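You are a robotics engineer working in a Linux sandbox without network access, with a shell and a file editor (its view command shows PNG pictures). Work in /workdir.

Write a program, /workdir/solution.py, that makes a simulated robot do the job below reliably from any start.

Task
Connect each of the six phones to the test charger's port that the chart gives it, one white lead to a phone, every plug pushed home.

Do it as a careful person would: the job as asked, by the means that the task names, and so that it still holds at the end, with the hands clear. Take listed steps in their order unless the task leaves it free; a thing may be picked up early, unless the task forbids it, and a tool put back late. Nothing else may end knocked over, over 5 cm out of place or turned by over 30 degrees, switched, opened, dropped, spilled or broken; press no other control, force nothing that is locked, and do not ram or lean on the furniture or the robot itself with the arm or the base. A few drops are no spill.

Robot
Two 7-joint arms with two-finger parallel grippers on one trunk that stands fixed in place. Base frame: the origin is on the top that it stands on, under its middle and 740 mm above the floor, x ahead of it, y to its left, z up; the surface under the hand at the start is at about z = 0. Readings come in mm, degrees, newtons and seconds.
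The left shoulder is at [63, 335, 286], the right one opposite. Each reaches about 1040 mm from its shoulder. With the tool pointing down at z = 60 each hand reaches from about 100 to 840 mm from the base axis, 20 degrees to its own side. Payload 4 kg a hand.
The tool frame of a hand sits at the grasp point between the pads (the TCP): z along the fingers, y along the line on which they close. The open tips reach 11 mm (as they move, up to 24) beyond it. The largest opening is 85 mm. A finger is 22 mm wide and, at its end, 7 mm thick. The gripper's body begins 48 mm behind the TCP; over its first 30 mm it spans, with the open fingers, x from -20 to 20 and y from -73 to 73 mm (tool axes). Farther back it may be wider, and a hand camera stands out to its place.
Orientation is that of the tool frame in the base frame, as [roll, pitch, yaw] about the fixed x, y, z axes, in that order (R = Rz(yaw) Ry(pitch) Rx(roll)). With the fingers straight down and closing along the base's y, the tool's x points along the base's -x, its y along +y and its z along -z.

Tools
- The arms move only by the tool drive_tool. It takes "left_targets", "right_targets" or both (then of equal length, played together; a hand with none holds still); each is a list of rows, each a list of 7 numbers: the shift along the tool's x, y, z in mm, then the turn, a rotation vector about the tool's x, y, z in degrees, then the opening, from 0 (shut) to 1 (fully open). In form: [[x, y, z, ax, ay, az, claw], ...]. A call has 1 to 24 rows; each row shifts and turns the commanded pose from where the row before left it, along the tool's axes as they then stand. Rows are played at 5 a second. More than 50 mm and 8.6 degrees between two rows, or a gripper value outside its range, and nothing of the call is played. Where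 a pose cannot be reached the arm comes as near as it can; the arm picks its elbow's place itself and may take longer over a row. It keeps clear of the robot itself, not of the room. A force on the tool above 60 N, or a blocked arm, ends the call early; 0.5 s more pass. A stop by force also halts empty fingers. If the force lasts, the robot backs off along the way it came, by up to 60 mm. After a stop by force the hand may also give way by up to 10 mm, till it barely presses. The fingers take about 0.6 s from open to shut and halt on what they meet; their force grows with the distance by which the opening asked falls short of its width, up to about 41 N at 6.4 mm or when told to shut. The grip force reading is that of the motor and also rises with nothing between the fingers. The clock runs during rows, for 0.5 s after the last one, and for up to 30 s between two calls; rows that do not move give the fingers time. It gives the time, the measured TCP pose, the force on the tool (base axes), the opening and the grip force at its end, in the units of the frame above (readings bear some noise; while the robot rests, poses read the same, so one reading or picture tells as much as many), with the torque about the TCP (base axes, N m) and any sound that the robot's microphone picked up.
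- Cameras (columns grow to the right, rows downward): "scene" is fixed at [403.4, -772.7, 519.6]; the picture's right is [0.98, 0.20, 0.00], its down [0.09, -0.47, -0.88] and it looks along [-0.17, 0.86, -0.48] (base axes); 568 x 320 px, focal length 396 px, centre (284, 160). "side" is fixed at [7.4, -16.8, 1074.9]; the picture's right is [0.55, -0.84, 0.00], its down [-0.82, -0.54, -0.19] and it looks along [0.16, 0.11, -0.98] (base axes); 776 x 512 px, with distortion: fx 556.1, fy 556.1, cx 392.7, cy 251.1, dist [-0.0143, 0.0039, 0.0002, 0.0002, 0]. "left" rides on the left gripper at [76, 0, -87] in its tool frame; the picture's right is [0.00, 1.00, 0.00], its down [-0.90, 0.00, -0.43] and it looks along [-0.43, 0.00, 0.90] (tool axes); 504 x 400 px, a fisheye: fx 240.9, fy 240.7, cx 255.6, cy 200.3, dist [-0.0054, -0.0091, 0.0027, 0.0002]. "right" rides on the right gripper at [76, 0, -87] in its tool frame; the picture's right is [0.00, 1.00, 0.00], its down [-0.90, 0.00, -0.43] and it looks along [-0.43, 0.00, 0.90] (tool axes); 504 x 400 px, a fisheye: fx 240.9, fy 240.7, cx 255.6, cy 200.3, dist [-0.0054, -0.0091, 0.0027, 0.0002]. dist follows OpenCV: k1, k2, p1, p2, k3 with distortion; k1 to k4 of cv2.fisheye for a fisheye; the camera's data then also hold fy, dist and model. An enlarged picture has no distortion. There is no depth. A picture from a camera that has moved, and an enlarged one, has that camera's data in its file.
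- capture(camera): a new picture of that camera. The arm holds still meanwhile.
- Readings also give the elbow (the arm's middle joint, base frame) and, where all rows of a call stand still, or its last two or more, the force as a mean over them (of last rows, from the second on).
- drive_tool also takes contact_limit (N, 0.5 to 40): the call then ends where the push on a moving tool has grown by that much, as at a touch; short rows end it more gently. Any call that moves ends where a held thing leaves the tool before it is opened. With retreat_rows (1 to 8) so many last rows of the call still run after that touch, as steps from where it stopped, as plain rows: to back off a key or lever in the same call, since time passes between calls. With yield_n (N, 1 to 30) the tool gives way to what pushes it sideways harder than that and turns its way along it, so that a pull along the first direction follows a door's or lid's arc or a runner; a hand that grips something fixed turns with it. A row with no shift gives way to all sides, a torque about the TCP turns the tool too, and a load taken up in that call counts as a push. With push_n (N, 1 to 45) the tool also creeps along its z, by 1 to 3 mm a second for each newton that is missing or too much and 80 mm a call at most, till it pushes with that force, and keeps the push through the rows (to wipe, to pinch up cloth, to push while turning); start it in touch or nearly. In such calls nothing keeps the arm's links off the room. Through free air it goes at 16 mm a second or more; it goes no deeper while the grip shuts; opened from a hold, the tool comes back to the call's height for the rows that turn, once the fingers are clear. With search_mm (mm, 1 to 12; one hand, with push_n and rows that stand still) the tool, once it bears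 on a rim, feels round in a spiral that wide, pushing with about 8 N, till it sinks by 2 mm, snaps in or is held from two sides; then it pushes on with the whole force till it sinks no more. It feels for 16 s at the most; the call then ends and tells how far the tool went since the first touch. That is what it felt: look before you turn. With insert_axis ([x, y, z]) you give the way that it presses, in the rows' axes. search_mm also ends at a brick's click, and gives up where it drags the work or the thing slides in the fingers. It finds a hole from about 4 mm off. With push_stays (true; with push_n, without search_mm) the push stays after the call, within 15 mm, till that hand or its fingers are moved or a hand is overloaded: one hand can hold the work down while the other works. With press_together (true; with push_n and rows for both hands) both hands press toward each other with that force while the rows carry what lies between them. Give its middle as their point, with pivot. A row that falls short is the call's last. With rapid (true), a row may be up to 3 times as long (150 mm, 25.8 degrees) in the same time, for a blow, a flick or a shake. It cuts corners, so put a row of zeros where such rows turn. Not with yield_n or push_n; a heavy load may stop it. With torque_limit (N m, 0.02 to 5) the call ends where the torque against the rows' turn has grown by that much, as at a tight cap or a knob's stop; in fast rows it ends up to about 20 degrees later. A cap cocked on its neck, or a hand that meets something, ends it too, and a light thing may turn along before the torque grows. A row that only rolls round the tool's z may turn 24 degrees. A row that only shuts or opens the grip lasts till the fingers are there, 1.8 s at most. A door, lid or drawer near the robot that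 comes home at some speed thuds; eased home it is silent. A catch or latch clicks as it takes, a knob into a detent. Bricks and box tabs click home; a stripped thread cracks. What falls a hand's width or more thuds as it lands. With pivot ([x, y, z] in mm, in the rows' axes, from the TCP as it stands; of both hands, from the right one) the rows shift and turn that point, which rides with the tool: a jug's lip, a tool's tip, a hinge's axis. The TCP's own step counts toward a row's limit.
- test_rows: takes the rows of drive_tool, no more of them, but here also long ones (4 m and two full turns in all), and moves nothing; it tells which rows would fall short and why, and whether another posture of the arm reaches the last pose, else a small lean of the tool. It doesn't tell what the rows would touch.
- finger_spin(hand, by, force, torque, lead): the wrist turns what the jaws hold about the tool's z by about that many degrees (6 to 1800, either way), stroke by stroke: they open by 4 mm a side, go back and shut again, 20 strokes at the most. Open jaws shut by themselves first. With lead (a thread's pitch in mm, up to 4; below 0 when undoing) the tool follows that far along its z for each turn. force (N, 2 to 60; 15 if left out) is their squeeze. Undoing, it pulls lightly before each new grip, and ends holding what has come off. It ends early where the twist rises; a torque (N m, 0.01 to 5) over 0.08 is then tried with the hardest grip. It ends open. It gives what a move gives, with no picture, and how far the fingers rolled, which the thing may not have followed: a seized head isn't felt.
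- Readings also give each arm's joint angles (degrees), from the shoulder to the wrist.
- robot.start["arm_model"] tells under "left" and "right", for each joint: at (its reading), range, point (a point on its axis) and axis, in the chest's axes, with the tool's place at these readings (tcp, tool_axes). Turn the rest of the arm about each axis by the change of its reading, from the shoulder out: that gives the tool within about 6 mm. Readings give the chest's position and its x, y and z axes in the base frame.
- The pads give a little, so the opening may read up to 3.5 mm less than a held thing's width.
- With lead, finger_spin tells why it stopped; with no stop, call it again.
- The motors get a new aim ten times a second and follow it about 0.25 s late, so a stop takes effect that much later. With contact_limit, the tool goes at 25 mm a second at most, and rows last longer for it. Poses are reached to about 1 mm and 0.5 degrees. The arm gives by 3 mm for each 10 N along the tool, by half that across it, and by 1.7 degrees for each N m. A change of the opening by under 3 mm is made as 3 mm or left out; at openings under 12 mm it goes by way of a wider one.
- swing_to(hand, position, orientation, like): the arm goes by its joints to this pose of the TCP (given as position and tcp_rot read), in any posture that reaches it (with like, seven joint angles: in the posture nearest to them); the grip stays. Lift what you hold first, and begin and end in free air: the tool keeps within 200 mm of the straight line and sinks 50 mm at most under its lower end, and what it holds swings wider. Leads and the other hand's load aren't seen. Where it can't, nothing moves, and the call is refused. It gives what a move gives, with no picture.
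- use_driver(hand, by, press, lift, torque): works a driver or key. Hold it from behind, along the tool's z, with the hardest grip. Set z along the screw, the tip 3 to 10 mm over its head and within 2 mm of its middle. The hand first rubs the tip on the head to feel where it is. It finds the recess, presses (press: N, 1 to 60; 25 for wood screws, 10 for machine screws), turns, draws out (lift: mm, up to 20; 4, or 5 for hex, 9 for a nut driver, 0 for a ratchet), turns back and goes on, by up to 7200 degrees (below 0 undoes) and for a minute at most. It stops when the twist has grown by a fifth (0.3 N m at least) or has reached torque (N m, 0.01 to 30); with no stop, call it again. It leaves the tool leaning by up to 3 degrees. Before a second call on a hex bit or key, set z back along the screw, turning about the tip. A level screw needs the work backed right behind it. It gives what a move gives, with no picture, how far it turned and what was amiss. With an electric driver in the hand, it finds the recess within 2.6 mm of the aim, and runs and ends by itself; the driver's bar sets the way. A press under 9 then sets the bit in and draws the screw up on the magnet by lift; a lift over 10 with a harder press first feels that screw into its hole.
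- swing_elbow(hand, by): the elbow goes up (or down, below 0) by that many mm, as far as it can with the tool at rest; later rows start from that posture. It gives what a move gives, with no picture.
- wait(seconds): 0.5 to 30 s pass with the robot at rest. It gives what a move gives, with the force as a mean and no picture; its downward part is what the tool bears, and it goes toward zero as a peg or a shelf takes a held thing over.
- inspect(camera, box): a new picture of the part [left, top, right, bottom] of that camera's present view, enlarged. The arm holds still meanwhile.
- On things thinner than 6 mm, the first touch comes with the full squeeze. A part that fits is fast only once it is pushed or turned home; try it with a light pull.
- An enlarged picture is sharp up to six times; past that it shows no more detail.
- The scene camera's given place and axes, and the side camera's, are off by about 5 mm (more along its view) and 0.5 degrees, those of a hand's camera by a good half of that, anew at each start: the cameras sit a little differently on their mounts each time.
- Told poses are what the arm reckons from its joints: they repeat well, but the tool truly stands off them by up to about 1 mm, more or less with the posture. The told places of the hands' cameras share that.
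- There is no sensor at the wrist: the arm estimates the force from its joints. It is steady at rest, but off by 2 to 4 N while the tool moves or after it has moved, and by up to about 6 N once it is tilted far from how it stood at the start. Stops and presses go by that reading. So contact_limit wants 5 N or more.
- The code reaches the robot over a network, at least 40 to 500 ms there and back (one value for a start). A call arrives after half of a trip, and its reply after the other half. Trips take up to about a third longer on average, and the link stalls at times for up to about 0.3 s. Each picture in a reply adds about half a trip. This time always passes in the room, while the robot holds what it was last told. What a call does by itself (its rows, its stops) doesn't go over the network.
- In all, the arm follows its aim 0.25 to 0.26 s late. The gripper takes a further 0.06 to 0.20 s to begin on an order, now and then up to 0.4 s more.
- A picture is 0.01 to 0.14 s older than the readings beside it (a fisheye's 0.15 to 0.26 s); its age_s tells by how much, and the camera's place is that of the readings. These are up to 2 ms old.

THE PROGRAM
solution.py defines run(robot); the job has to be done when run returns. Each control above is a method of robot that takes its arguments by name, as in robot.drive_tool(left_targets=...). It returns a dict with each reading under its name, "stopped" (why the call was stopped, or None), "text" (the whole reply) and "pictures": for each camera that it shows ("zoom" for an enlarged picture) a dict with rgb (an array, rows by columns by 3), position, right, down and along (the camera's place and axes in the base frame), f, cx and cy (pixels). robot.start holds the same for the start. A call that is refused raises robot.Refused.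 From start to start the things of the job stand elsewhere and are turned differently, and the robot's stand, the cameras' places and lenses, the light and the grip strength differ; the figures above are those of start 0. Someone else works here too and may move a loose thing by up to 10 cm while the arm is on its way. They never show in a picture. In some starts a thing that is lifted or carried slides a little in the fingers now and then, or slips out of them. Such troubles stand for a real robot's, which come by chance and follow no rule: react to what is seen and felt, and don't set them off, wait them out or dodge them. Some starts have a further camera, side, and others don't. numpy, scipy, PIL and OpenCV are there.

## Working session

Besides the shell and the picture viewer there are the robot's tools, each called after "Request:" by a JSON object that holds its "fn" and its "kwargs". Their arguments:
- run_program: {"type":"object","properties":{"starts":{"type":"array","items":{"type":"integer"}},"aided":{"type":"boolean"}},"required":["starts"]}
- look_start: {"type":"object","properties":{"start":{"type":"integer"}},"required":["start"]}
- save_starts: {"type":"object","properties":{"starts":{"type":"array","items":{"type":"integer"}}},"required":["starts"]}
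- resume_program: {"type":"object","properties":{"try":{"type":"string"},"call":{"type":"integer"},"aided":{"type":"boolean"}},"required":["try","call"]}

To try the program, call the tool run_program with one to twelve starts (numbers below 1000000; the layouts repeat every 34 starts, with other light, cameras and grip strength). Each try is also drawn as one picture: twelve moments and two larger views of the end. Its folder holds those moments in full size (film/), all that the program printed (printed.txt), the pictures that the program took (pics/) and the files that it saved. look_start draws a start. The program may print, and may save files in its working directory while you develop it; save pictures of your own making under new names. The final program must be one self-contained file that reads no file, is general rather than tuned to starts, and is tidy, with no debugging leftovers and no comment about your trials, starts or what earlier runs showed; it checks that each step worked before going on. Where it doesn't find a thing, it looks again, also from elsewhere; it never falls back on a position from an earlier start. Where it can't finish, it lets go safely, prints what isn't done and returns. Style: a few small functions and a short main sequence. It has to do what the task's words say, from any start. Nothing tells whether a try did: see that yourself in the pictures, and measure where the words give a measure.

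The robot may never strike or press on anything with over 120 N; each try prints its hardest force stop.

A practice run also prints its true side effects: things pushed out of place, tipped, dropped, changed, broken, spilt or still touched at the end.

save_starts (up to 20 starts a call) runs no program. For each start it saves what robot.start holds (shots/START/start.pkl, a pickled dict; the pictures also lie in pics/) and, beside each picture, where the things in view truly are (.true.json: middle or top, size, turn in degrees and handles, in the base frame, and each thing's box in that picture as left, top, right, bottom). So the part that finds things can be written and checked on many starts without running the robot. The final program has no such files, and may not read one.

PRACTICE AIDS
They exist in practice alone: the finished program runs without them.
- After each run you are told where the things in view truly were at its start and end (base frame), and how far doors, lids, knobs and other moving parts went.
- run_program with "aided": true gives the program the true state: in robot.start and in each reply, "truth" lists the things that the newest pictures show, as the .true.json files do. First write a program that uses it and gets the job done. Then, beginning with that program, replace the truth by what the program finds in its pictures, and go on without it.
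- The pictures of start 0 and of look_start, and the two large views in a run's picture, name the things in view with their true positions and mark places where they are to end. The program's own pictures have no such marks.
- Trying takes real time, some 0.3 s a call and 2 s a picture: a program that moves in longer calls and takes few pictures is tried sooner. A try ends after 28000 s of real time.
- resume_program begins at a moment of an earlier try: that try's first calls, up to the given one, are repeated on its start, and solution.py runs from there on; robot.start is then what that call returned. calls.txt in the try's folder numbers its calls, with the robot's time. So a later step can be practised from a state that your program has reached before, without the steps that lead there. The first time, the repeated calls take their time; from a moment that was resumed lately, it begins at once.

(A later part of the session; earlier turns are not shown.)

View /workdir/v/m.png

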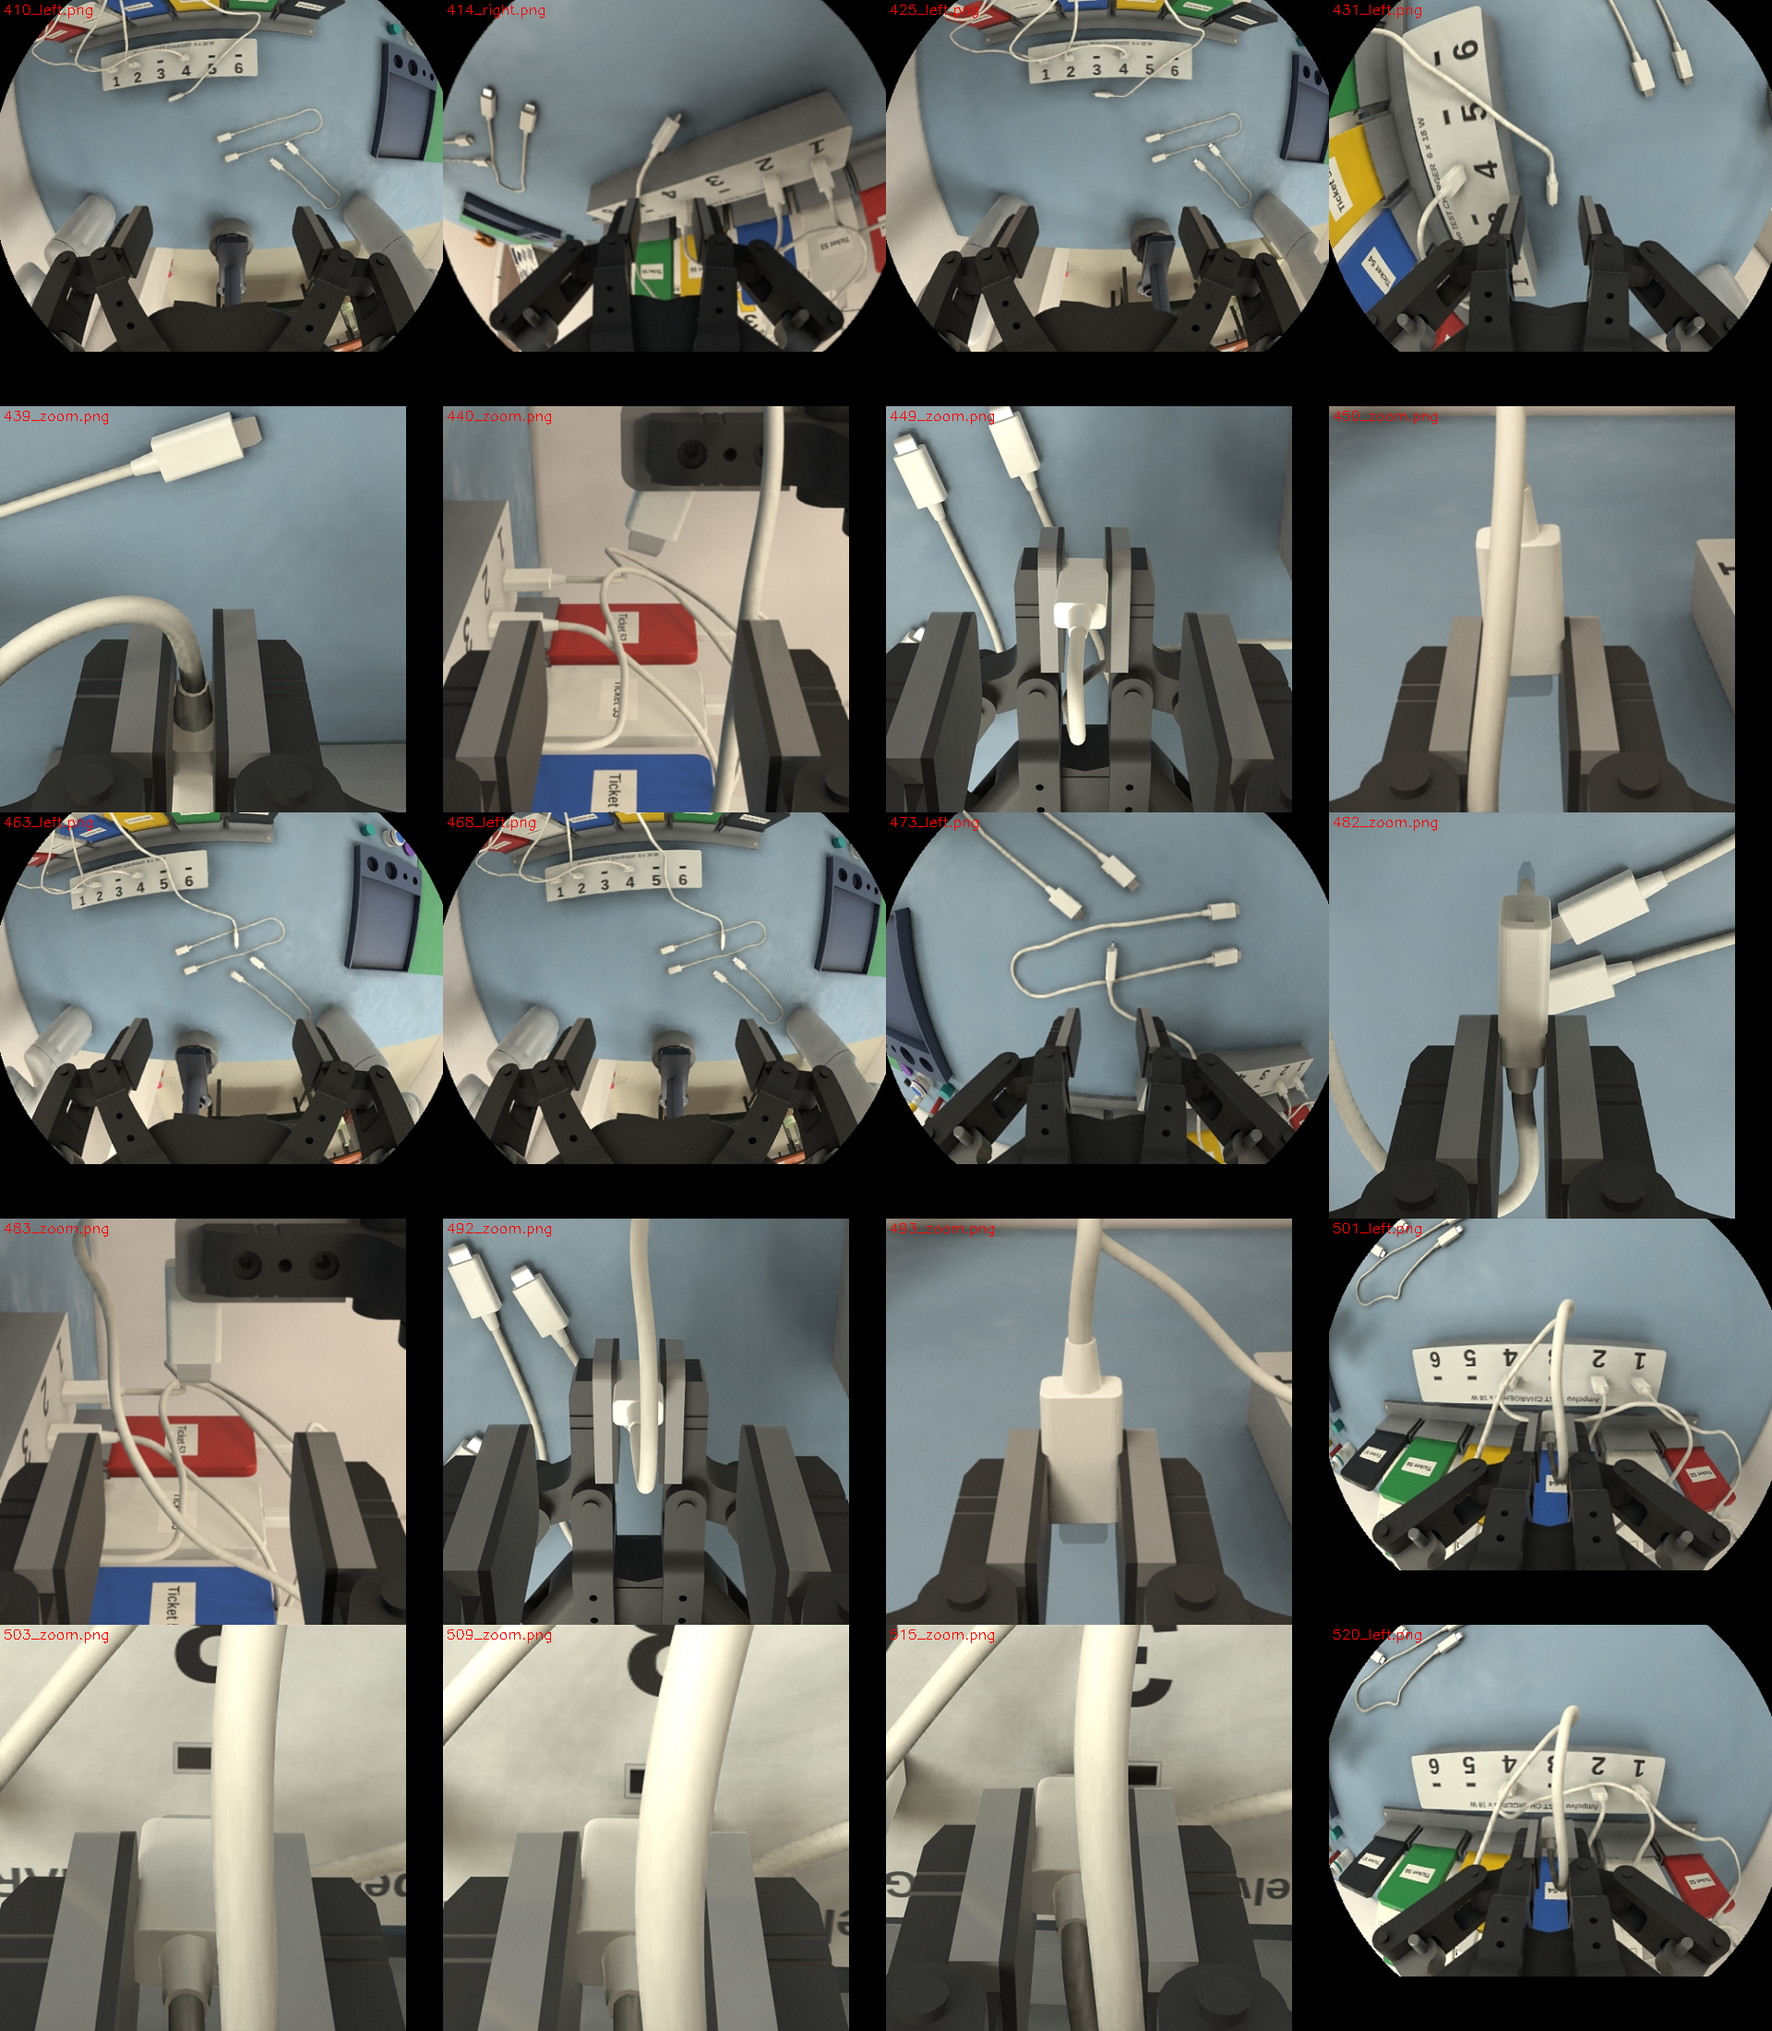

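```bash
cd /workdir && ls && wc -l src/*
```

```text
__pycache__
a1.py
a2.py
a3.py
a4.py
allfake.sh
b1.py
b2.py
b3.py
b4.py
b5.py
b6.py
b7.py
b8.py
build.py
c1.py
cn.py
d1.py
d2.py
d3.py
d4.py
d5.py
d6.py
dance.py
data.pkl
dev_tail.py
dv.py
e1.py
e2.py
e31.py
e33.py
ed.py
emu.py
f1.py
f2.py
f3.py
f4.py
f5.py
f6.py
f7.py
f8.py
f9.py
fake.py
fake_eyes.py
fp.py
g1.py
g2.py
g3.py
g4.py
g5.py
g6.py
g7.py
g8.py
h1.py
h10.py
h11.py
h12.py
h13.py
h14.py
h2.py
h3.py
h4.py
h5.py
h6.py
h7.py
h8.py
h9.py
hb.py
k0.py
k1.py
lg.sh
lg2.sh
lib0.py
m1.py
mkdata.py
mont.py
mp.py
p1.py
pics
runs
sheet.py
shots
sm.sh
solution.py
src
src_019
src_020
src_020b
src_021
src_024
src_026
src_027
src_028
src_030
src_031
src_032
st.py
start0
t1.py
tcal.py
tg.py
tpick.py
tpl.py
tplan.py
truth.py
tst.py
v
x1.py
x2.py
x3.py
x4.py
x5.py
x6.py
x7.py
   28 src/10_head.py
   55 src/15_pose.py
  260 src/20_view.py
  189 src/30_arm.py
  164 src/40_robot.py
  615 src/50_job.py
 1311 total
```

```bash
cd /workdir && cat src/50_job*
```

```text
# ---------------------------------------------------------------- finding the way about

def calibrate(arm):
    """Corrects the place of a hand's camera, by a look at its open fingers."""
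    error, fit = camera_error(arm.look([136, 140, 376, 380]), arm.tool)
    note("calibrate", arm.side, error, fit)
    if fit > 3:
        arm.mount = shift(*error) @ arm.mount


def survey(bench):
    """Finds the phones, the charger, and which phone the chart gives each port."""
    bench.left.park()
    right, y = bench.right, 100
    for other in (100, 0, 200, 250, 50):
        right.go(pose(330, y, 300, 180, -42))
        view = right.look()
        phones, phones_fit, colours = find_phones(view)
        chart_fit, chart = find_chart(view, phones)
        note("survey", phones, phones_fit, chart_fit)
        middle = min(phones[1], 250)
        if abs(middle - y) < 60 and phones_fit > 1.3 and chart_fit > 0.6:
            right.go(pose(330, y, 300, 180, -22))
            bench.phones, bench.pairs = phones, pair_up(chart, colours)
            bench.charger = find_charger(right.look(), phones - [100, 0, 0])
            if bench.charger is not None:
                return
        y = middle if abs(middle - y) >= 60 else other
    raise Trouble("the phones, the chart and the charger were not all found")


def alike(plug, other, distance, angle):
    return np.linalg.norm(plug[:2] - other[:2]) < distance and abs((plug[2] - other[2] + 180) % 360 - 180) < angle


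def lying(bench, view, reach, thing=PLUG):
    """The plugs, or the pieces of cord, on the table near the middle of a view."""
    x, y = view.position[:2]
    return find_lying(view, thing, (max(x - reach, 20), min(x + reach, bench.phones[0] + 30)), (y - reach, y + reach))


def misses(bench, plug):
    return sum(alike(plug, missed, 30, 40) for missed in bench.missed)


def looks(bench):
    """Views of the table, one after another; the first three show nearly all of it."""
    left, right, y = bench.left, bench.right, bench.phones[1]
    for arm, spot in [(left, pose(280, y + 190, 260, 0)), (right, pose(230, min(y + 190, 260), 220, 90)),
                      (right, pose(230, y - 190, 220, -90)), (right, pose(260, min(y, 200), 260, 0)),
                      (right, pose(330, -150, 260, -90, 10)), (left, pose(300, y + 130, 260, -90, -25))]:
        arm.other.park()
        arm.go(spot)
        arm.set_claw(1)
        yield arm.look()


# ---------------------------------------------------------------- taking a lead from the table

# A style of grip: what speaks against it; how far ahead of the plug's middle it lies; how the hand is turned and tilted.
Style = namedtuple("Style", "penalty side ahead flip tilt skew", defaults=(0, 0, 0))
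LIFTING = [Style(0, RIGHT, 14), Style(250, LEFT, -12), Style(250, LEFT, -12, 180)]
REGAINING = [Style(0, LEFT, -12, flip) for flip in (0, 180)]
DRAGGING = [Style(900 + 3 * abs(tilt) + 2 * abs(skew), side, 0, flip, tilt, skew)
            for side in (LEFT, RIGHT) for flip, tilt, skew in grid([0, 180], [0, 20, -20, 35, -35], [0, 35, -35])]


def twins(plugs):
    """The leads that lie folded in a U: pairs of plugs side by side, first the left one as their tips point."""
    return [(plug, other) for plug in plugs for other in plugs
            if alike(np.r_[plug[:2] - 42 * turn("Z", plug[2])[:2, 1], plug[2]], other, 8, 12)]


def leg(plug):
    """Points from a folded lead's plug back to its bend."""
    return plug[:2] - np.arange(-20, 186, 5)[:, None] * turn("Z", plug[2])[:2, 0]


def penalty(bench, plug, plugs):
    """What speaks against taking a lead by this plug now.

    Leads on the left and near the charger come first, since finished cords will arch over them; a stray one there
    may even lie on a port.  A lead whose bend lies across another lead would carry that one along.  And a finished
    cord bows to the left, away from the free sockets, if the phone gets the left plug of the two.
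    """
    def crossed(points):
        return np.exp(-(cdist(points, others).min(initial=np.inf) / 10) ** 2)

    pairs = twins(plugs)
    own = next((pair for pair in pairs if any(plug is end for end in pair)), [plug])
    x, y, _ = np.mean(own, 0) - bench.charger
    cost = 1500 * misses(bench, plug) - 5 * x - 4000 * (y > 0)
    if len(own) == 1:
        return cost + 700 - 1500 * (x > -80)
    others = np.reshape([leg(end) for pair in pairs if pair is not own for end in pair], (-1, 2))
    bend = np.linspace(leg(own[0])[-6:], leg(own[1])[-6:], 9).reshape(-1, 2)
    return cost + 3000 * crossed(bend) + 700 * crossed(leg(plug)) + 150 * (plug is own[1])


def way_up(plug, style):
    """The grip on a lying plug and the way up from it, by the lane; a lead that is lifted comes clear of the table."""
    grip = (shift(*plug[:2]) @ pose(0, 0, 0, plug[2] + 180) @ shift(-style.ahead)
            @ turn("ZY", style.flip + style.skew, style.tilt) @ shift(11 * np.sign(style.tilt), 0, -24.3))
    if style in REGAINING:
        return [grip, above(grip, 100), above(grip, 140)]
    x, y = np.clip([LANE, SHOULDER[style.side][1] * 0.4 + 115] - grip[:2, 3], -120, 120)
    ways = [(x, y / 3, 180), (x, y, 380 if style in LIFTING else 260)]
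    return [grip, above(grip, 100), *(within_reach(style.side, shift(*way) @ grip) for way in ways)]


def down_and_up(plug, style):
    path = way_up(plug, style)
    return path[:0:-1] + path


def cheapest(bench, plugs, penalties, styles, tightest=680):
    """The plug and the style with the lowest penalties, counting also how little room they leave the arm.

    Unless told otherwise, no way is taken that is so tight as to put the hand right among the finished cords.
    """
    planners = {side: arm.planner(alone=True) for side, arm in bench.arms.items()}
    ways = [(cost + style.penalty + 400 * (style.side == LEFT and plug[1] < -200), plug, style)
            for plug, cost in zip(plugs, penalties) for style in styles]
    best, lowest = None, np.inf
    for cost, plug, style in sorted(ways, key=lambda way: way[0]):
        if cost < lowest:
            cramped = min(planners[style.side].starts(down_and_up(plug, style))[1], default=np.inf)
            if cramped < min(lowest - cost, tightest):
                best, lowest = (plug, style), cost + cramped
    return best


def back_out(arm, place, style, why):
    """Takes the open hand up from the table the way it came, and fails."""
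    arm.set_claw(AJAR)
    arm.drive(above(arm.tool, 20), *way_up(place, style)[1:])
    raise Trouble(why)


def hover(arm, place, style, thing=PLUG):
    """Brings the open fingers over a thing on the table; returns a close view, and where the thing lies in it."""
    arm.bench.missed.append(place)
    grip, *lift = way_up(place, style)
    arm.other.park()
    arm.set_claw(AJAR)
    arm.go(*down_and_up(place, style))
    arm.drive(*lift[-2::-1], above(grip, 60))
    view = arm.look()
    seen, fit = fit_lying(view, thing, place, [14, 14, 24], [7, 7, 6])
    note("pick", place, [seen], fit, tuple(style), run_up(view, seen, style.ahead))
    if fit < thing.enough - 0.05 or not arm.can_drive(*way_up(seen, style)[:2]):
        back_out(arm, place, style, "it no longer lies there")
    return view, seen


def pick(arm, place, style):
    """Takes a plug from the table and lifts its lead, or else drags it to where it can be lifted.

    The fingers land where the table is bare, and slide up to the plug.
    """
    view, plug = hover(arm, place, style)
    grip, *lift = way_up(plug, style)
    landing = grip
    if style in LIFTING:
        arm.claw, landing = 0.26, shift(*run_up(view, plug, style.ahead)) @ grip
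    arm.drive(above(landing, 15))
    if not arm.drive(landing, grip, stride=8, contact_limit=15, may_stop=True):
        arm.set_claw(0)
    note("closed", arm.side, arm.read("opening"), arm.read("contact_force"))
    if not arm.holds:
        back_out(arm, place, style, "the fingers did not get the plug")
    arm.bench.missed.pop()
    if style in DRAGGING or style in LIFTING and not arm.across:
        return drag(arm, plug, 50)
    arm.grip = np.linalg.solve(grip, shift(*plug[:2], 4) @ turn("ZYZ", plug[2], 90, 180))
    arm.drive(*lift, stride=25)


def drag(arm, place, least, lift=8):
    """Lifts what the fingers hold a bit, draws it some way over the table to where it can be taken, and lets go."""
    def path(way):
        return [above(arm.tool, lift), above(shift(*way) @ arm.tool, 8), above(shift(*way) @ arm.tool, 1)]

    bench = arm.bench
    ways = [way for way in grid(range(-150, 151, 50), range(-150, 151, 50), [0])
            if np.linalg.norm(way) >= least and place[0] + way[0] < bench.charger[0] - 70
            and bench.within_cord(place + way, 270) and arm.can_drive(*path(way), above(path(way)[-1], 100))]
    best = cheapest(bench, [place + way for way in ways], [np.linalg.norm(way) / 4 for way in ways],
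                    REGAINING if 1 in bench.plugged else LIFTING)
    note("drag", best, lift)
    if not best or not arm.across:
        bench.missed.append(best[0] if best else place)
    if best:
        arm.drive(*path(best[0] - place), stride=20, contact_limit=12, may_stop=True)
    arm.set_claw(AJAR)
    arm.drive(above(arm.tool, 100))


def spread(bench, views, plugs, tries):
    """Pulls a lead aside by the topmost strand of its cord, to part plugs that lie too close to be seen or taken."""
    cords = [cord for view in views for cord in lying(bench, view, 300, CORD)]
    penalties = [500 * misses(bench, cord) + 600 * (sum(alike(cord, other, 15, 20) for other in cords) == 1)
                 + 2 * sum(abs(np.linalg.norm(cord[:2] - plug[:2]) - 140) for plug in plugs) for cord in cords]
    best = cheapest(bench, cords, penalties, DRAGGING)
    if not best:
        raise Trouble("no lead was found within reach")
    arm = bench.arms[best[1].side]
    _, cord = hover(arm, *best, CORD)
    for height in (21, 14, 7, 0):
        arm.set_claw(0.22)
        arm.drive(above(way_up(cord, best[1])[0], height), stride=15, contact_limit=20, may_stop=True)
        arm.set_claw(0)
        note("closed on cord", height, arm.read("opening"))
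        if arm.read("opening") > 0.8:  # a cord is soft, and may be held although the fingers seem to be shut
            break
    drag(arm, cord, 120, 220 if tries % 2 and arm.can_drive(above(arm.tool, 220)) else 8)


def take_lead(bench, port, tries):
    """Leaves a lead hanging from a hand by one plug, or at least lays one out better."""
    views, plugs, best = [], [], None
    for view in looks(bench):
        views.append(view)
        plugs += [new for new in lying(bench, view, 300) if not any(alike(new, old, 12, 25) for old in plugs)]
        if len(views) >= 3:
            best = cheapest(bench, plugs, [penalty(bench, plug, plugs) for plug in plugs], LIFTING + DRAGGING)
        if best and not misses(bench, best[0]):
            break
    note("plugs", len(views), [plug.round() for plug in plugs])
    bench.lying = plugs
    if not best or misses(bench, best[0]) and tries % 2 == 0:
        return spread(bench, views, best[:1] if best else [], tries)
    pick(bench.arms[best[1].side], *best)


def regain_second_plug(bench, port, tries):
    """The left hand picks up a lead's second plug, which has fallen to the table; or a hand drags it into the open."""
    left, spot = bench.left, catch_spot(bench, port)[:3, 3]
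    bench.right.park()
    left.set_claw(1)
    left.go(pose(LANE, spot[1] + (0, 80, -80)[tries % 3], 300, 0))
    plugs = [plug for plug in lying(bench, left.look(), 250)
             if bench.within_cord(plug, 350) and not any(alike(plug, old, 15, 25) for old in bench.lying)]
    note("regain", plugs)
    penalties = [1000 * misses(bench, plug) + np.linalg.norm(plug[:2] - spot[:2]) for plug in plugs]
    best = cheapest(bench, plugs, penalties, REGAINING + DRAGGING, tightest=np.inf)
    if not best:
        raise Trouble("the second plug was not found within reach")
    pick(bench.arms[best[1].side], *best)


def put_down(bench, port=None, tries=0):
    """Lays what the hands hold on the table, drawing it out along the lane."""
    for arm in (bench.right, bench.left):
        if arm.holds:
            if not arm.other.holds:
                arm.other.park()
            x, y, z = arm.tool[:3, 3]
            over = shift(LANE - 30 - x) @ arm.tool
            downs = [shift(0, slant * (z - height) * np.sign(100 - y), height - z) @ over
                     for height, slant in grid([50, 100, 150], [0.7, 0.3])]
            arm.drive(*next(([over, down] for down in downs if arm.can_drive(over, down)), []), stride=25)
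            arm.let_go(70)


# ---------------------------------------------------------------- from hand to hand

ACROSS = shift(14, 0, 17) @ turn("YZ", -90, 180)  # a plug in the right hand, which holds it across its front
BEHIND = 23  # how far behind a plug's middle the left hand takes it
SEATED = 12  # how high a plug's middle stands over its socket when it is home
FINGERS = [196, 160, 316, 280]  # the part of a hand camera's picture that shows what lies between the fingers
GIVING = pose(LANE, 160, 455, 90, 60) @ shift(-14, 0, -20)  # where the right hand offers a lead's first plug
FIRST_SIDE, SECOND_SIDE = (1, -1, 0), (-1, 1, 0)  # where the left hand best has its camera as it takes each plug


def seated(socket, yaw):
    """The pose in which the left hand has a plug home in a socket."""
    return socket @ pose(0, 0, SEATED + BEHIND, yaw)


def catch_spot(bench, port):
    """Where a lead's second plug hangs to be caught, and waits while the first is plugged in."""
    return shift(LANE, min(bench.phone(port)[1, 3], bench.port(port)[1, 3]) - 40, 125) @ pose(0, 0, 0, 0)


def catching(plug):
    """The right hand's pose on a hanging plug; it comes from the right."""
    return plug @ turn("Z", 90) @ np.linalg.inv(ACROSS)


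def hanging(bench, port, yaw, offsets=(0, 0, 0)):
    """The left hand's pose in which its lead hangs down to be caught, if its lower plug hangs off by so much."""
    return within_reach(LEFT, catch_spot(bench, port) @ turn("Z", -yaw) @ shift(*np.subtract([40, 0, -345], offsets)))


def overlap(hand, plug):
    """How far a hand's fingertips reach beyond a plug's middle, toward its tip."""
    return (grid([-11, 11], [-14, 14], [24], [1]) @ np.linalg.solve(plug, hand).T)[:, 2].max()


def askew(arm):
    """Whether the left hand holds its plug too badly to push it home."""
    x, _, depth = arm.grip[:3, 3]
    return abs(x) > 4.5 or depth > BEHIND + 5 or abs(arm.grip[0, 2]) > 0.18 or abs(arm.read("opening") - WIDE) > 0.9


def find_between(arm, frame):
    """The offsets from a frame of the plug between a hand's fingers, as both hands' cameras show it."""
    views = [hand.look(FINGERS) for hand in arm.bench.arms.values()]
    offsets, fit = locate_plug(views, frame, (11, 1.5, 12, 2, 40, 0 if arm.across else 90), arm.twist)
    note("held by", arm.side, arm.read("opening"), offsets, fit)
    return offsets if fit > 0.42 else [0, 0, 0, 0, 0, arm.twist]


def take_over(bench, side, *then):
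    """The left hand takes the right hand's plug from behind, across its width; the cord slips in between its fingers."""
    def approach(offsets):
        lean = np.clip(offsets[4], -8, 9)  # there is no room for the arm and its camera to follow more
        hand = facing(moved(frame, [*offsets[:4], lean, offsets[5]]), side) @ shift(z=-BEHIND)
        hand = hand @ shift(z=min(2 - overlap(hand, frame), 0))
        path = [hand @ shift(x, 0, z) for x, z in ((25, -70), (25, -20), (12, -6), (0, 0))]
        left.go(path[0], hand, *then)
        return path

    left, right, frame = bench.left, bench.right, bench.right.tool @ ACROSS
    left.set_claw(AJAR)
    approach([0, 0, 0, 0, 0, right.twist])
    offsets = find_between(right, frame)
    left.drive(*approach(offsets)[1:], stride=20)
    left.grasp()
    plug = np.linalg.solve(left.tool, moved(frame, offsets))
    left.grip = shift(plug[0, 3], 0, plug[2, 3]) @ turn("Y", np.degrees(np.arcsin(plug[0, 2])))
    right.set_claw(AJAR)


def pass_first_plug(bench, port, tries):
    if not np.allclose(bench.right.tool, GIVING, atol=10):
        bench.left.park()
        bench.right.go(GIVING, GIVING @ shift(z=-90))
    take_over(bench, FIRST_SIDE)
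    bench.right.let_go(90)


def pass_second_plug(bench, port, tries):
    home = seated(bench.port(port), 180)
    take_over(bench, SECOND_SIDE, above(home, 70), home, within_reach(LEFT, above(home, 200)))
    bench.right.let_go(180)


def pass_back(bench, port, tries):
    """The right hand takes the left hand's plug crosswise, so that it can hand it over straight."""
    left, right, tethered = bench.left, bench.right, bench.plugged[port]
    if right.holds:
        left.go(shift(-60, 0, 60) @ seated(bench.phone(port), 0), near=ANY)
        left.go(hanging(bench, port, 0), near=ANY)
        right.let_go(180)
    level = catching(catch_spot(bench, port)) if tethered else pose(LANE, 140, 360, 90, 60)
    if abs(left.grip[0, 2]) > 0.9:  # picked up from the table
        take, side = above(level, 0 if tethered else 40) @ turn("Z", -90), (0, 0, 1)
    else:
        take, side = level, SECOND_SIDE if tethered else FIRST_SIDE
    plug = facing(take @ ACROSS @ turn("Z", 90), side)
    hold = plug @ np.linalg.inv(left.grip)
    if not tethered:
        right.park()
    left.go(hold, hold @ shift(z=-70), near=ANY if tethered else 0)
    right.set_claw(AJAR)
    right.go(take @ shift(z=-110), take, *[level] * tethered)
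    right.drive(take @ shift(z=-60))
    seen = moved(plug, find_between(left, plug))
    take = shift(*seen[:3, 3] - plug[:3, 3]) @ take @ shift(-np.clip(overlap(hold, seen) + 1, 0, 14))
    right.drive(take @ shift(z=-40), take, stride=20)
    right.grasp()
    left.let_go(70)
    if tethered:
        left.drive(above(left.tool, 60))
        right.drive(level)


def sight_hanging(bench, port, hand, again=False):
    """Lets the lead hang from the left hand before the right one; returns how its lower plug lies off the catch spot."""
    left, right, spot = bench.left, bench.right, catch_spot(bench, port)
    home, grip = seated(bench.phone(port), 0), catching(spot)
    viewpoints = [grip @ shift(45, 60, -60), grip @ shift(10, 0, -55)]
    if again:
        right.drive(right.tool @ shift(z=-60))
    else:
        right.go(pose(LANE + 60, min(spot[1, 3], 160) - 200, 260, 90, 90), *viewpoints, grip, grip @ shift(z=-180))
    left.go(hand, shift(-60, 0, 60) @ home, above(home, 30), home, near=ANY if again else 90)
    right.claw, views = 1, []
    for viewpoint, settling in zip(viewpoints, (4, 0.5)):
        right.drive(viewpoint)
        bench.call("wait", seconds=settling)
        views.append(right.look([156, 120, 356, 320]))
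    offsets, fit = locate_plug(views, spot, (22, 35, 18, 15, 15, 90), count=20000, held=False)
    if fit < 0.6 or abs(offsets[3:5]).max() > 14:
        offsets, fit = locate_plug(views, spot, (80, 80, 50, 60, 60, 90), count=400000, held=False)
    note("hanging at", offsets, fit)
    if fit < 0.56:
        right.drive(right.tool @ shift(z=-60))
        raise Trouble("the hanging plug was not seen")
    return offsets


def catch_second_plug(bench, port, tries):
    """The right hand takes the hanging plug across its thickness; the left hand untwists and centres it for that."""
    right, spot, yaw = bench.right, catch_spot(bench, port), (0, 60, -60)[tries % 3]
    offsets = sight_hanging(bench, port, hanging(bench, port, yaw))
    if abs(offsets[5]) > 35 or np.linalg.norm(offsets[:3]) > 40:
        untwisted = np.clip((yaw + offsets[5] + 90) % 180 - 90, -70, 70)
        offsets = sight_hanging(bench, port, hanging(bench, port, untwisted, turn("Z", yaw)[:3, :3] @ offsets[:3]), again=True)
    upright = catching(moved(spot, [*offsets[:3], 0, 0, 0]))
    grip = catching(moved(spot, [*offsets[:3], *np.clip(offsets[3:5], [-35, -45], [0, 45]), 0]))
    if not right.can_drive(grip @ shift(z=-45), grip, upright):
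        grip = upright
    right.claw = AJAR
    right.drive(grip @ shift(z=-45), grip, stride=20)
    right.grasp()
    right.drive(upright)


# ---------------------------------------------------------------- plugging in

SIGHT = [214, 178, 298, 262]  # the part of the left camera's picture that shows a held plug and its socket
CLEAR = 290  # a height of the hand at which its fingers are over the finished cords


def touch(arm, home):
    """Lowers the plug till it bears on something; returns how high over home the hand then is."""
    arm.drive(above(home, TIP - 6), contact_limit=6, may_stop=True)
    return arm.tool[2, 3] - home[2, 3]


def sweep(arm, start, end):
    """Pushes a stray plug off a port with the tip of the held one, between two poses that would put that home."""
    arm.drive(above(start, TIP + 15), above(start, TIP + 4), above(end, TIP + 4), contact_limit=6, may_stop=True)
    arm.drive(above(arm.tool, 15))


def aim(arm, socket, yaw):
    """The pose that puts the held plug home: from a look at both, a touch beside the socket, and a close look."""
    def home(x=0, y=0):
        return socket @ pose(x, y, SEATED, yaw) @ np.linalg.inv(arm.grip)

    def measure(longer):
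        arm.grip = find_held(view, tool, shift(z=longer) @ arm.grip)
        if askew(arm):
            raise Trouble("the plug sits askew in the fingers")

    arm.drive(above(seated(socket, yaw), 30))
    view, tool = arm.look(SIGHT), arm.tool
    seen, fit = find_socket(view, socket, 12)
    note("socket", seen[:3, 3], fit)
    socket, span = (seen, 4) if fit > 0.6 else (socket, 12)
    measure(0)
    if fit <= 0.6 and socket[2, 3] < PHONE_TOP:
        for y in (0, -15):
            sweep(arm, home(-45, y), home(6, y))
    arm.drive(above(home(y=-15), TIP + 8))
    measure(touch(arm, home(y=-15)) - TIP)
    arm.drive(above(arm.tool, 2))
    arm.drive(above(home(y=12), TIP + 2), stride=10, contact_limit=10, may_stop=True)  # brushes cords aside
    arm.drive(above(home(), TIP + 2) @ shift(-4.5), stride=10)
    socket, fit = find_socket(arm.look(SIGHT), socket, span)
    note("close", socket[:3, 3] - seen[:3, 3], fit)
    if fit <= 0.6:
        raise Trouble("the socket was not seen")
    return home()


def push_home(arm, home):
    """Sets the plug on its socket and pushes ever harder till it snaps in; less hard if its tip is not in the mouth."""
    def push(force):
        arm.drive(*[above(home, arm.tool[2, 3] - home[2, 3])] * 4, push_n=force, may_stop=True)
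        note("pushed", force, (np.linalg.inv(home) @ arm.tool)[:3, 3])
        return arm.bench.sounds.count("snap") > snaps

    snaps = arm.bench.sounds.count("snap")
    home = shift(y=(SHOULDER[arm.side][1] - home[1, 3]) / 700) @ home  # an outstretched arm strays outward as it sinks
    arm.drive(above(home, TIP + 2), stride=10)
    arm.drive(above(home, TIP + 2))
    touch(arm, home)
    note("touch", (np.linalg.inv(home) @ arm.tool)[:3, 3])
    for force in (14, 20, 26, 32, 38):
        if push(force):
            return
        *aside, height = arm.tool[:3, 3] - home[:3, 3]
        if force >= 20 and height > TIP - 1.2 or np.linalg.norm(aside) > 3:
            break
    snap(arm)
    if not push(5):  # it may still go in while the push is eased
        raise Trouble("the plug did not go home")


def withdraw(arm, home):
    """Takes the open hand gently up from a plug.  If the cord catches on a finger or a knuckle, it works itself free."""
    for claw in (AJAR, 0.65, 0.22, 0.65, 0.85, AJAR):
        arm.set_claw(claw)
        if not arm.drive(above(home, 50), stride=2.2, contact_limit=5, may_stop=True):
            break
        note("caught low", arm.tool[:3, 3], arm.read("contact_force"))
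        arm.drive(above(arm.tool, -3))
    for back, twist in ((0, 0), (90, 45), (50, 45), (90, 0), (50, 0)):
        low = shift(-back, -back, 50) @ home @ turn("Z", twist)
        path = [above(home, 50), low, within_reach(LEFT, above(low, CLEAR - low[2, 3]))]
        if not back or arm.can_drive(*path):
            arm.drive(path[0])
            if not arm.drive(*path[1:], stride=3, contact_limit=6, may_stop=True):
                return
            note("caught", arm.tool[:3, 3], arm.read("contact_force"))
    raise Trouble("the cord has caught on the left hand")


def plug_in(bench, port, socket, yaw):
    """Pushes the left hand's plug home, and lets go of it."""
    left = bench.left
    try:
        home = aim(left, socket, yaw)
        push_home(left, home)
    except Trouble:
        left.drive(above(left.tool, 25))
        raise
    bench.plugged[port] += 1
    left.set_claw(AJAR)
    withdraw(left, home)


def plug_phone(bench, port, tries):
    bench.left.drive(shift(-60, 0, 60) @ seated(bench.phone(port), 0))
    plug_in(bench, port, bench.phone(port), 0)


def plug_charger(bench, port, tries):
    left = bench.left
    left.drive(above(seated(bench.port(port), 180), 70))
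    charger = find_charger(left.look(), bench.charger)
    if charger is not None and not alike(charger, bench.charger, 10, 4):
        bench.charger = charger
        left.drive(above(seated(bench.port(port), 180), 70))
    plug_in(bench, port, bench.port(port), 180)
    overview(bench)


# ---------------------------------------------------------------- the job

def next_step(bench, port, history):
    """The step that follows from what the hands hold; another way is taken after three failures in a row."""
    def stuck(step):
        return history[-3:] == [step] * 3

    left, right, plugged = bench.left.holds, bench.right.holds, bench.plugged[port]
    if left:
        step = plug_charger if plugged else plug_phone if right else catch_second_plug
        if stuck(pass_back) or stuck(step) and history.count(step) > 5:
            return put_down
        return pass_back if askew(bench.left) or stuck(step) else step
    if right:
        step = pass_second_plug if plugged else pass_first_plug
        return put_down if stuck(step) else step
    return regain_second_plug if plugged else take_lead


def recover(bench):
    """After a failed step: opens the empty hands, and backs them off the table and the other hand."""
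    bench.call("wait", seconds=1)
    for arm in (bench.left, bench.right):
        if not arm.holds:
            arm.set_claw(AJAR)
            if min(arm.tool[2, 3], np.linalg.norm(arm.tool[:3, 3] - arm.other.tool[:3, 3])) < 60:
                arm.let_go(70)


def connect(bench, port):
    history = []
    while bench.plugged[port] < 2:
        if len(history) == 30:
            raise Trouble("too many steps failed")
        step = next_step(bench, port, history)
        note("---", port + 1, step.__name__)
        try:
            step(bench, port, history.count(step))
        except (Trouble, bench.robot.Refused) as trouble:
            print(f"Port {port + 1}: {trouble}")
            note("TROUBLE", port + 1, step.__name__, trouble)
            recover(bench)
        history.append(step)


def clear(bench):
    """Puts down what the hands still hold, and takes them away."""
    for step in (lambda: put_down(bench), bench.left.park, bench.right.park):
        with suppress(Trouble, bench.robot.Refused):
            step()


def run(robot):
    bench = Bench(robot)
    try:
        calibrate(bench.left)
        calibrate(bench.right)
        survey(bench)
        note(save_state(bench, 0))
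        for port in sorted(range(6), key=lambda port: -catch_spot(bench, port)[1, 3]):
            connect(bench, port)
    except (Trouble, robot.Refused) as trouble:
        print(f"Giving up: {trouble}")
        note("GIVING UP", trouble)
    clear(bench)
    unfinished = [port + 1 for port in range(6) if bench.plugged[port] < 2]
    print(f"Not connected: ports {unfinished}" if unfinished else "All twelve plugs snapped home.")
    if "pop" in bench.sounds:
        print("A plug was heard to come out again, and has not been put back.")
    note("FINISHED", bench.plugged, bench.sounds.count("pop"))
```

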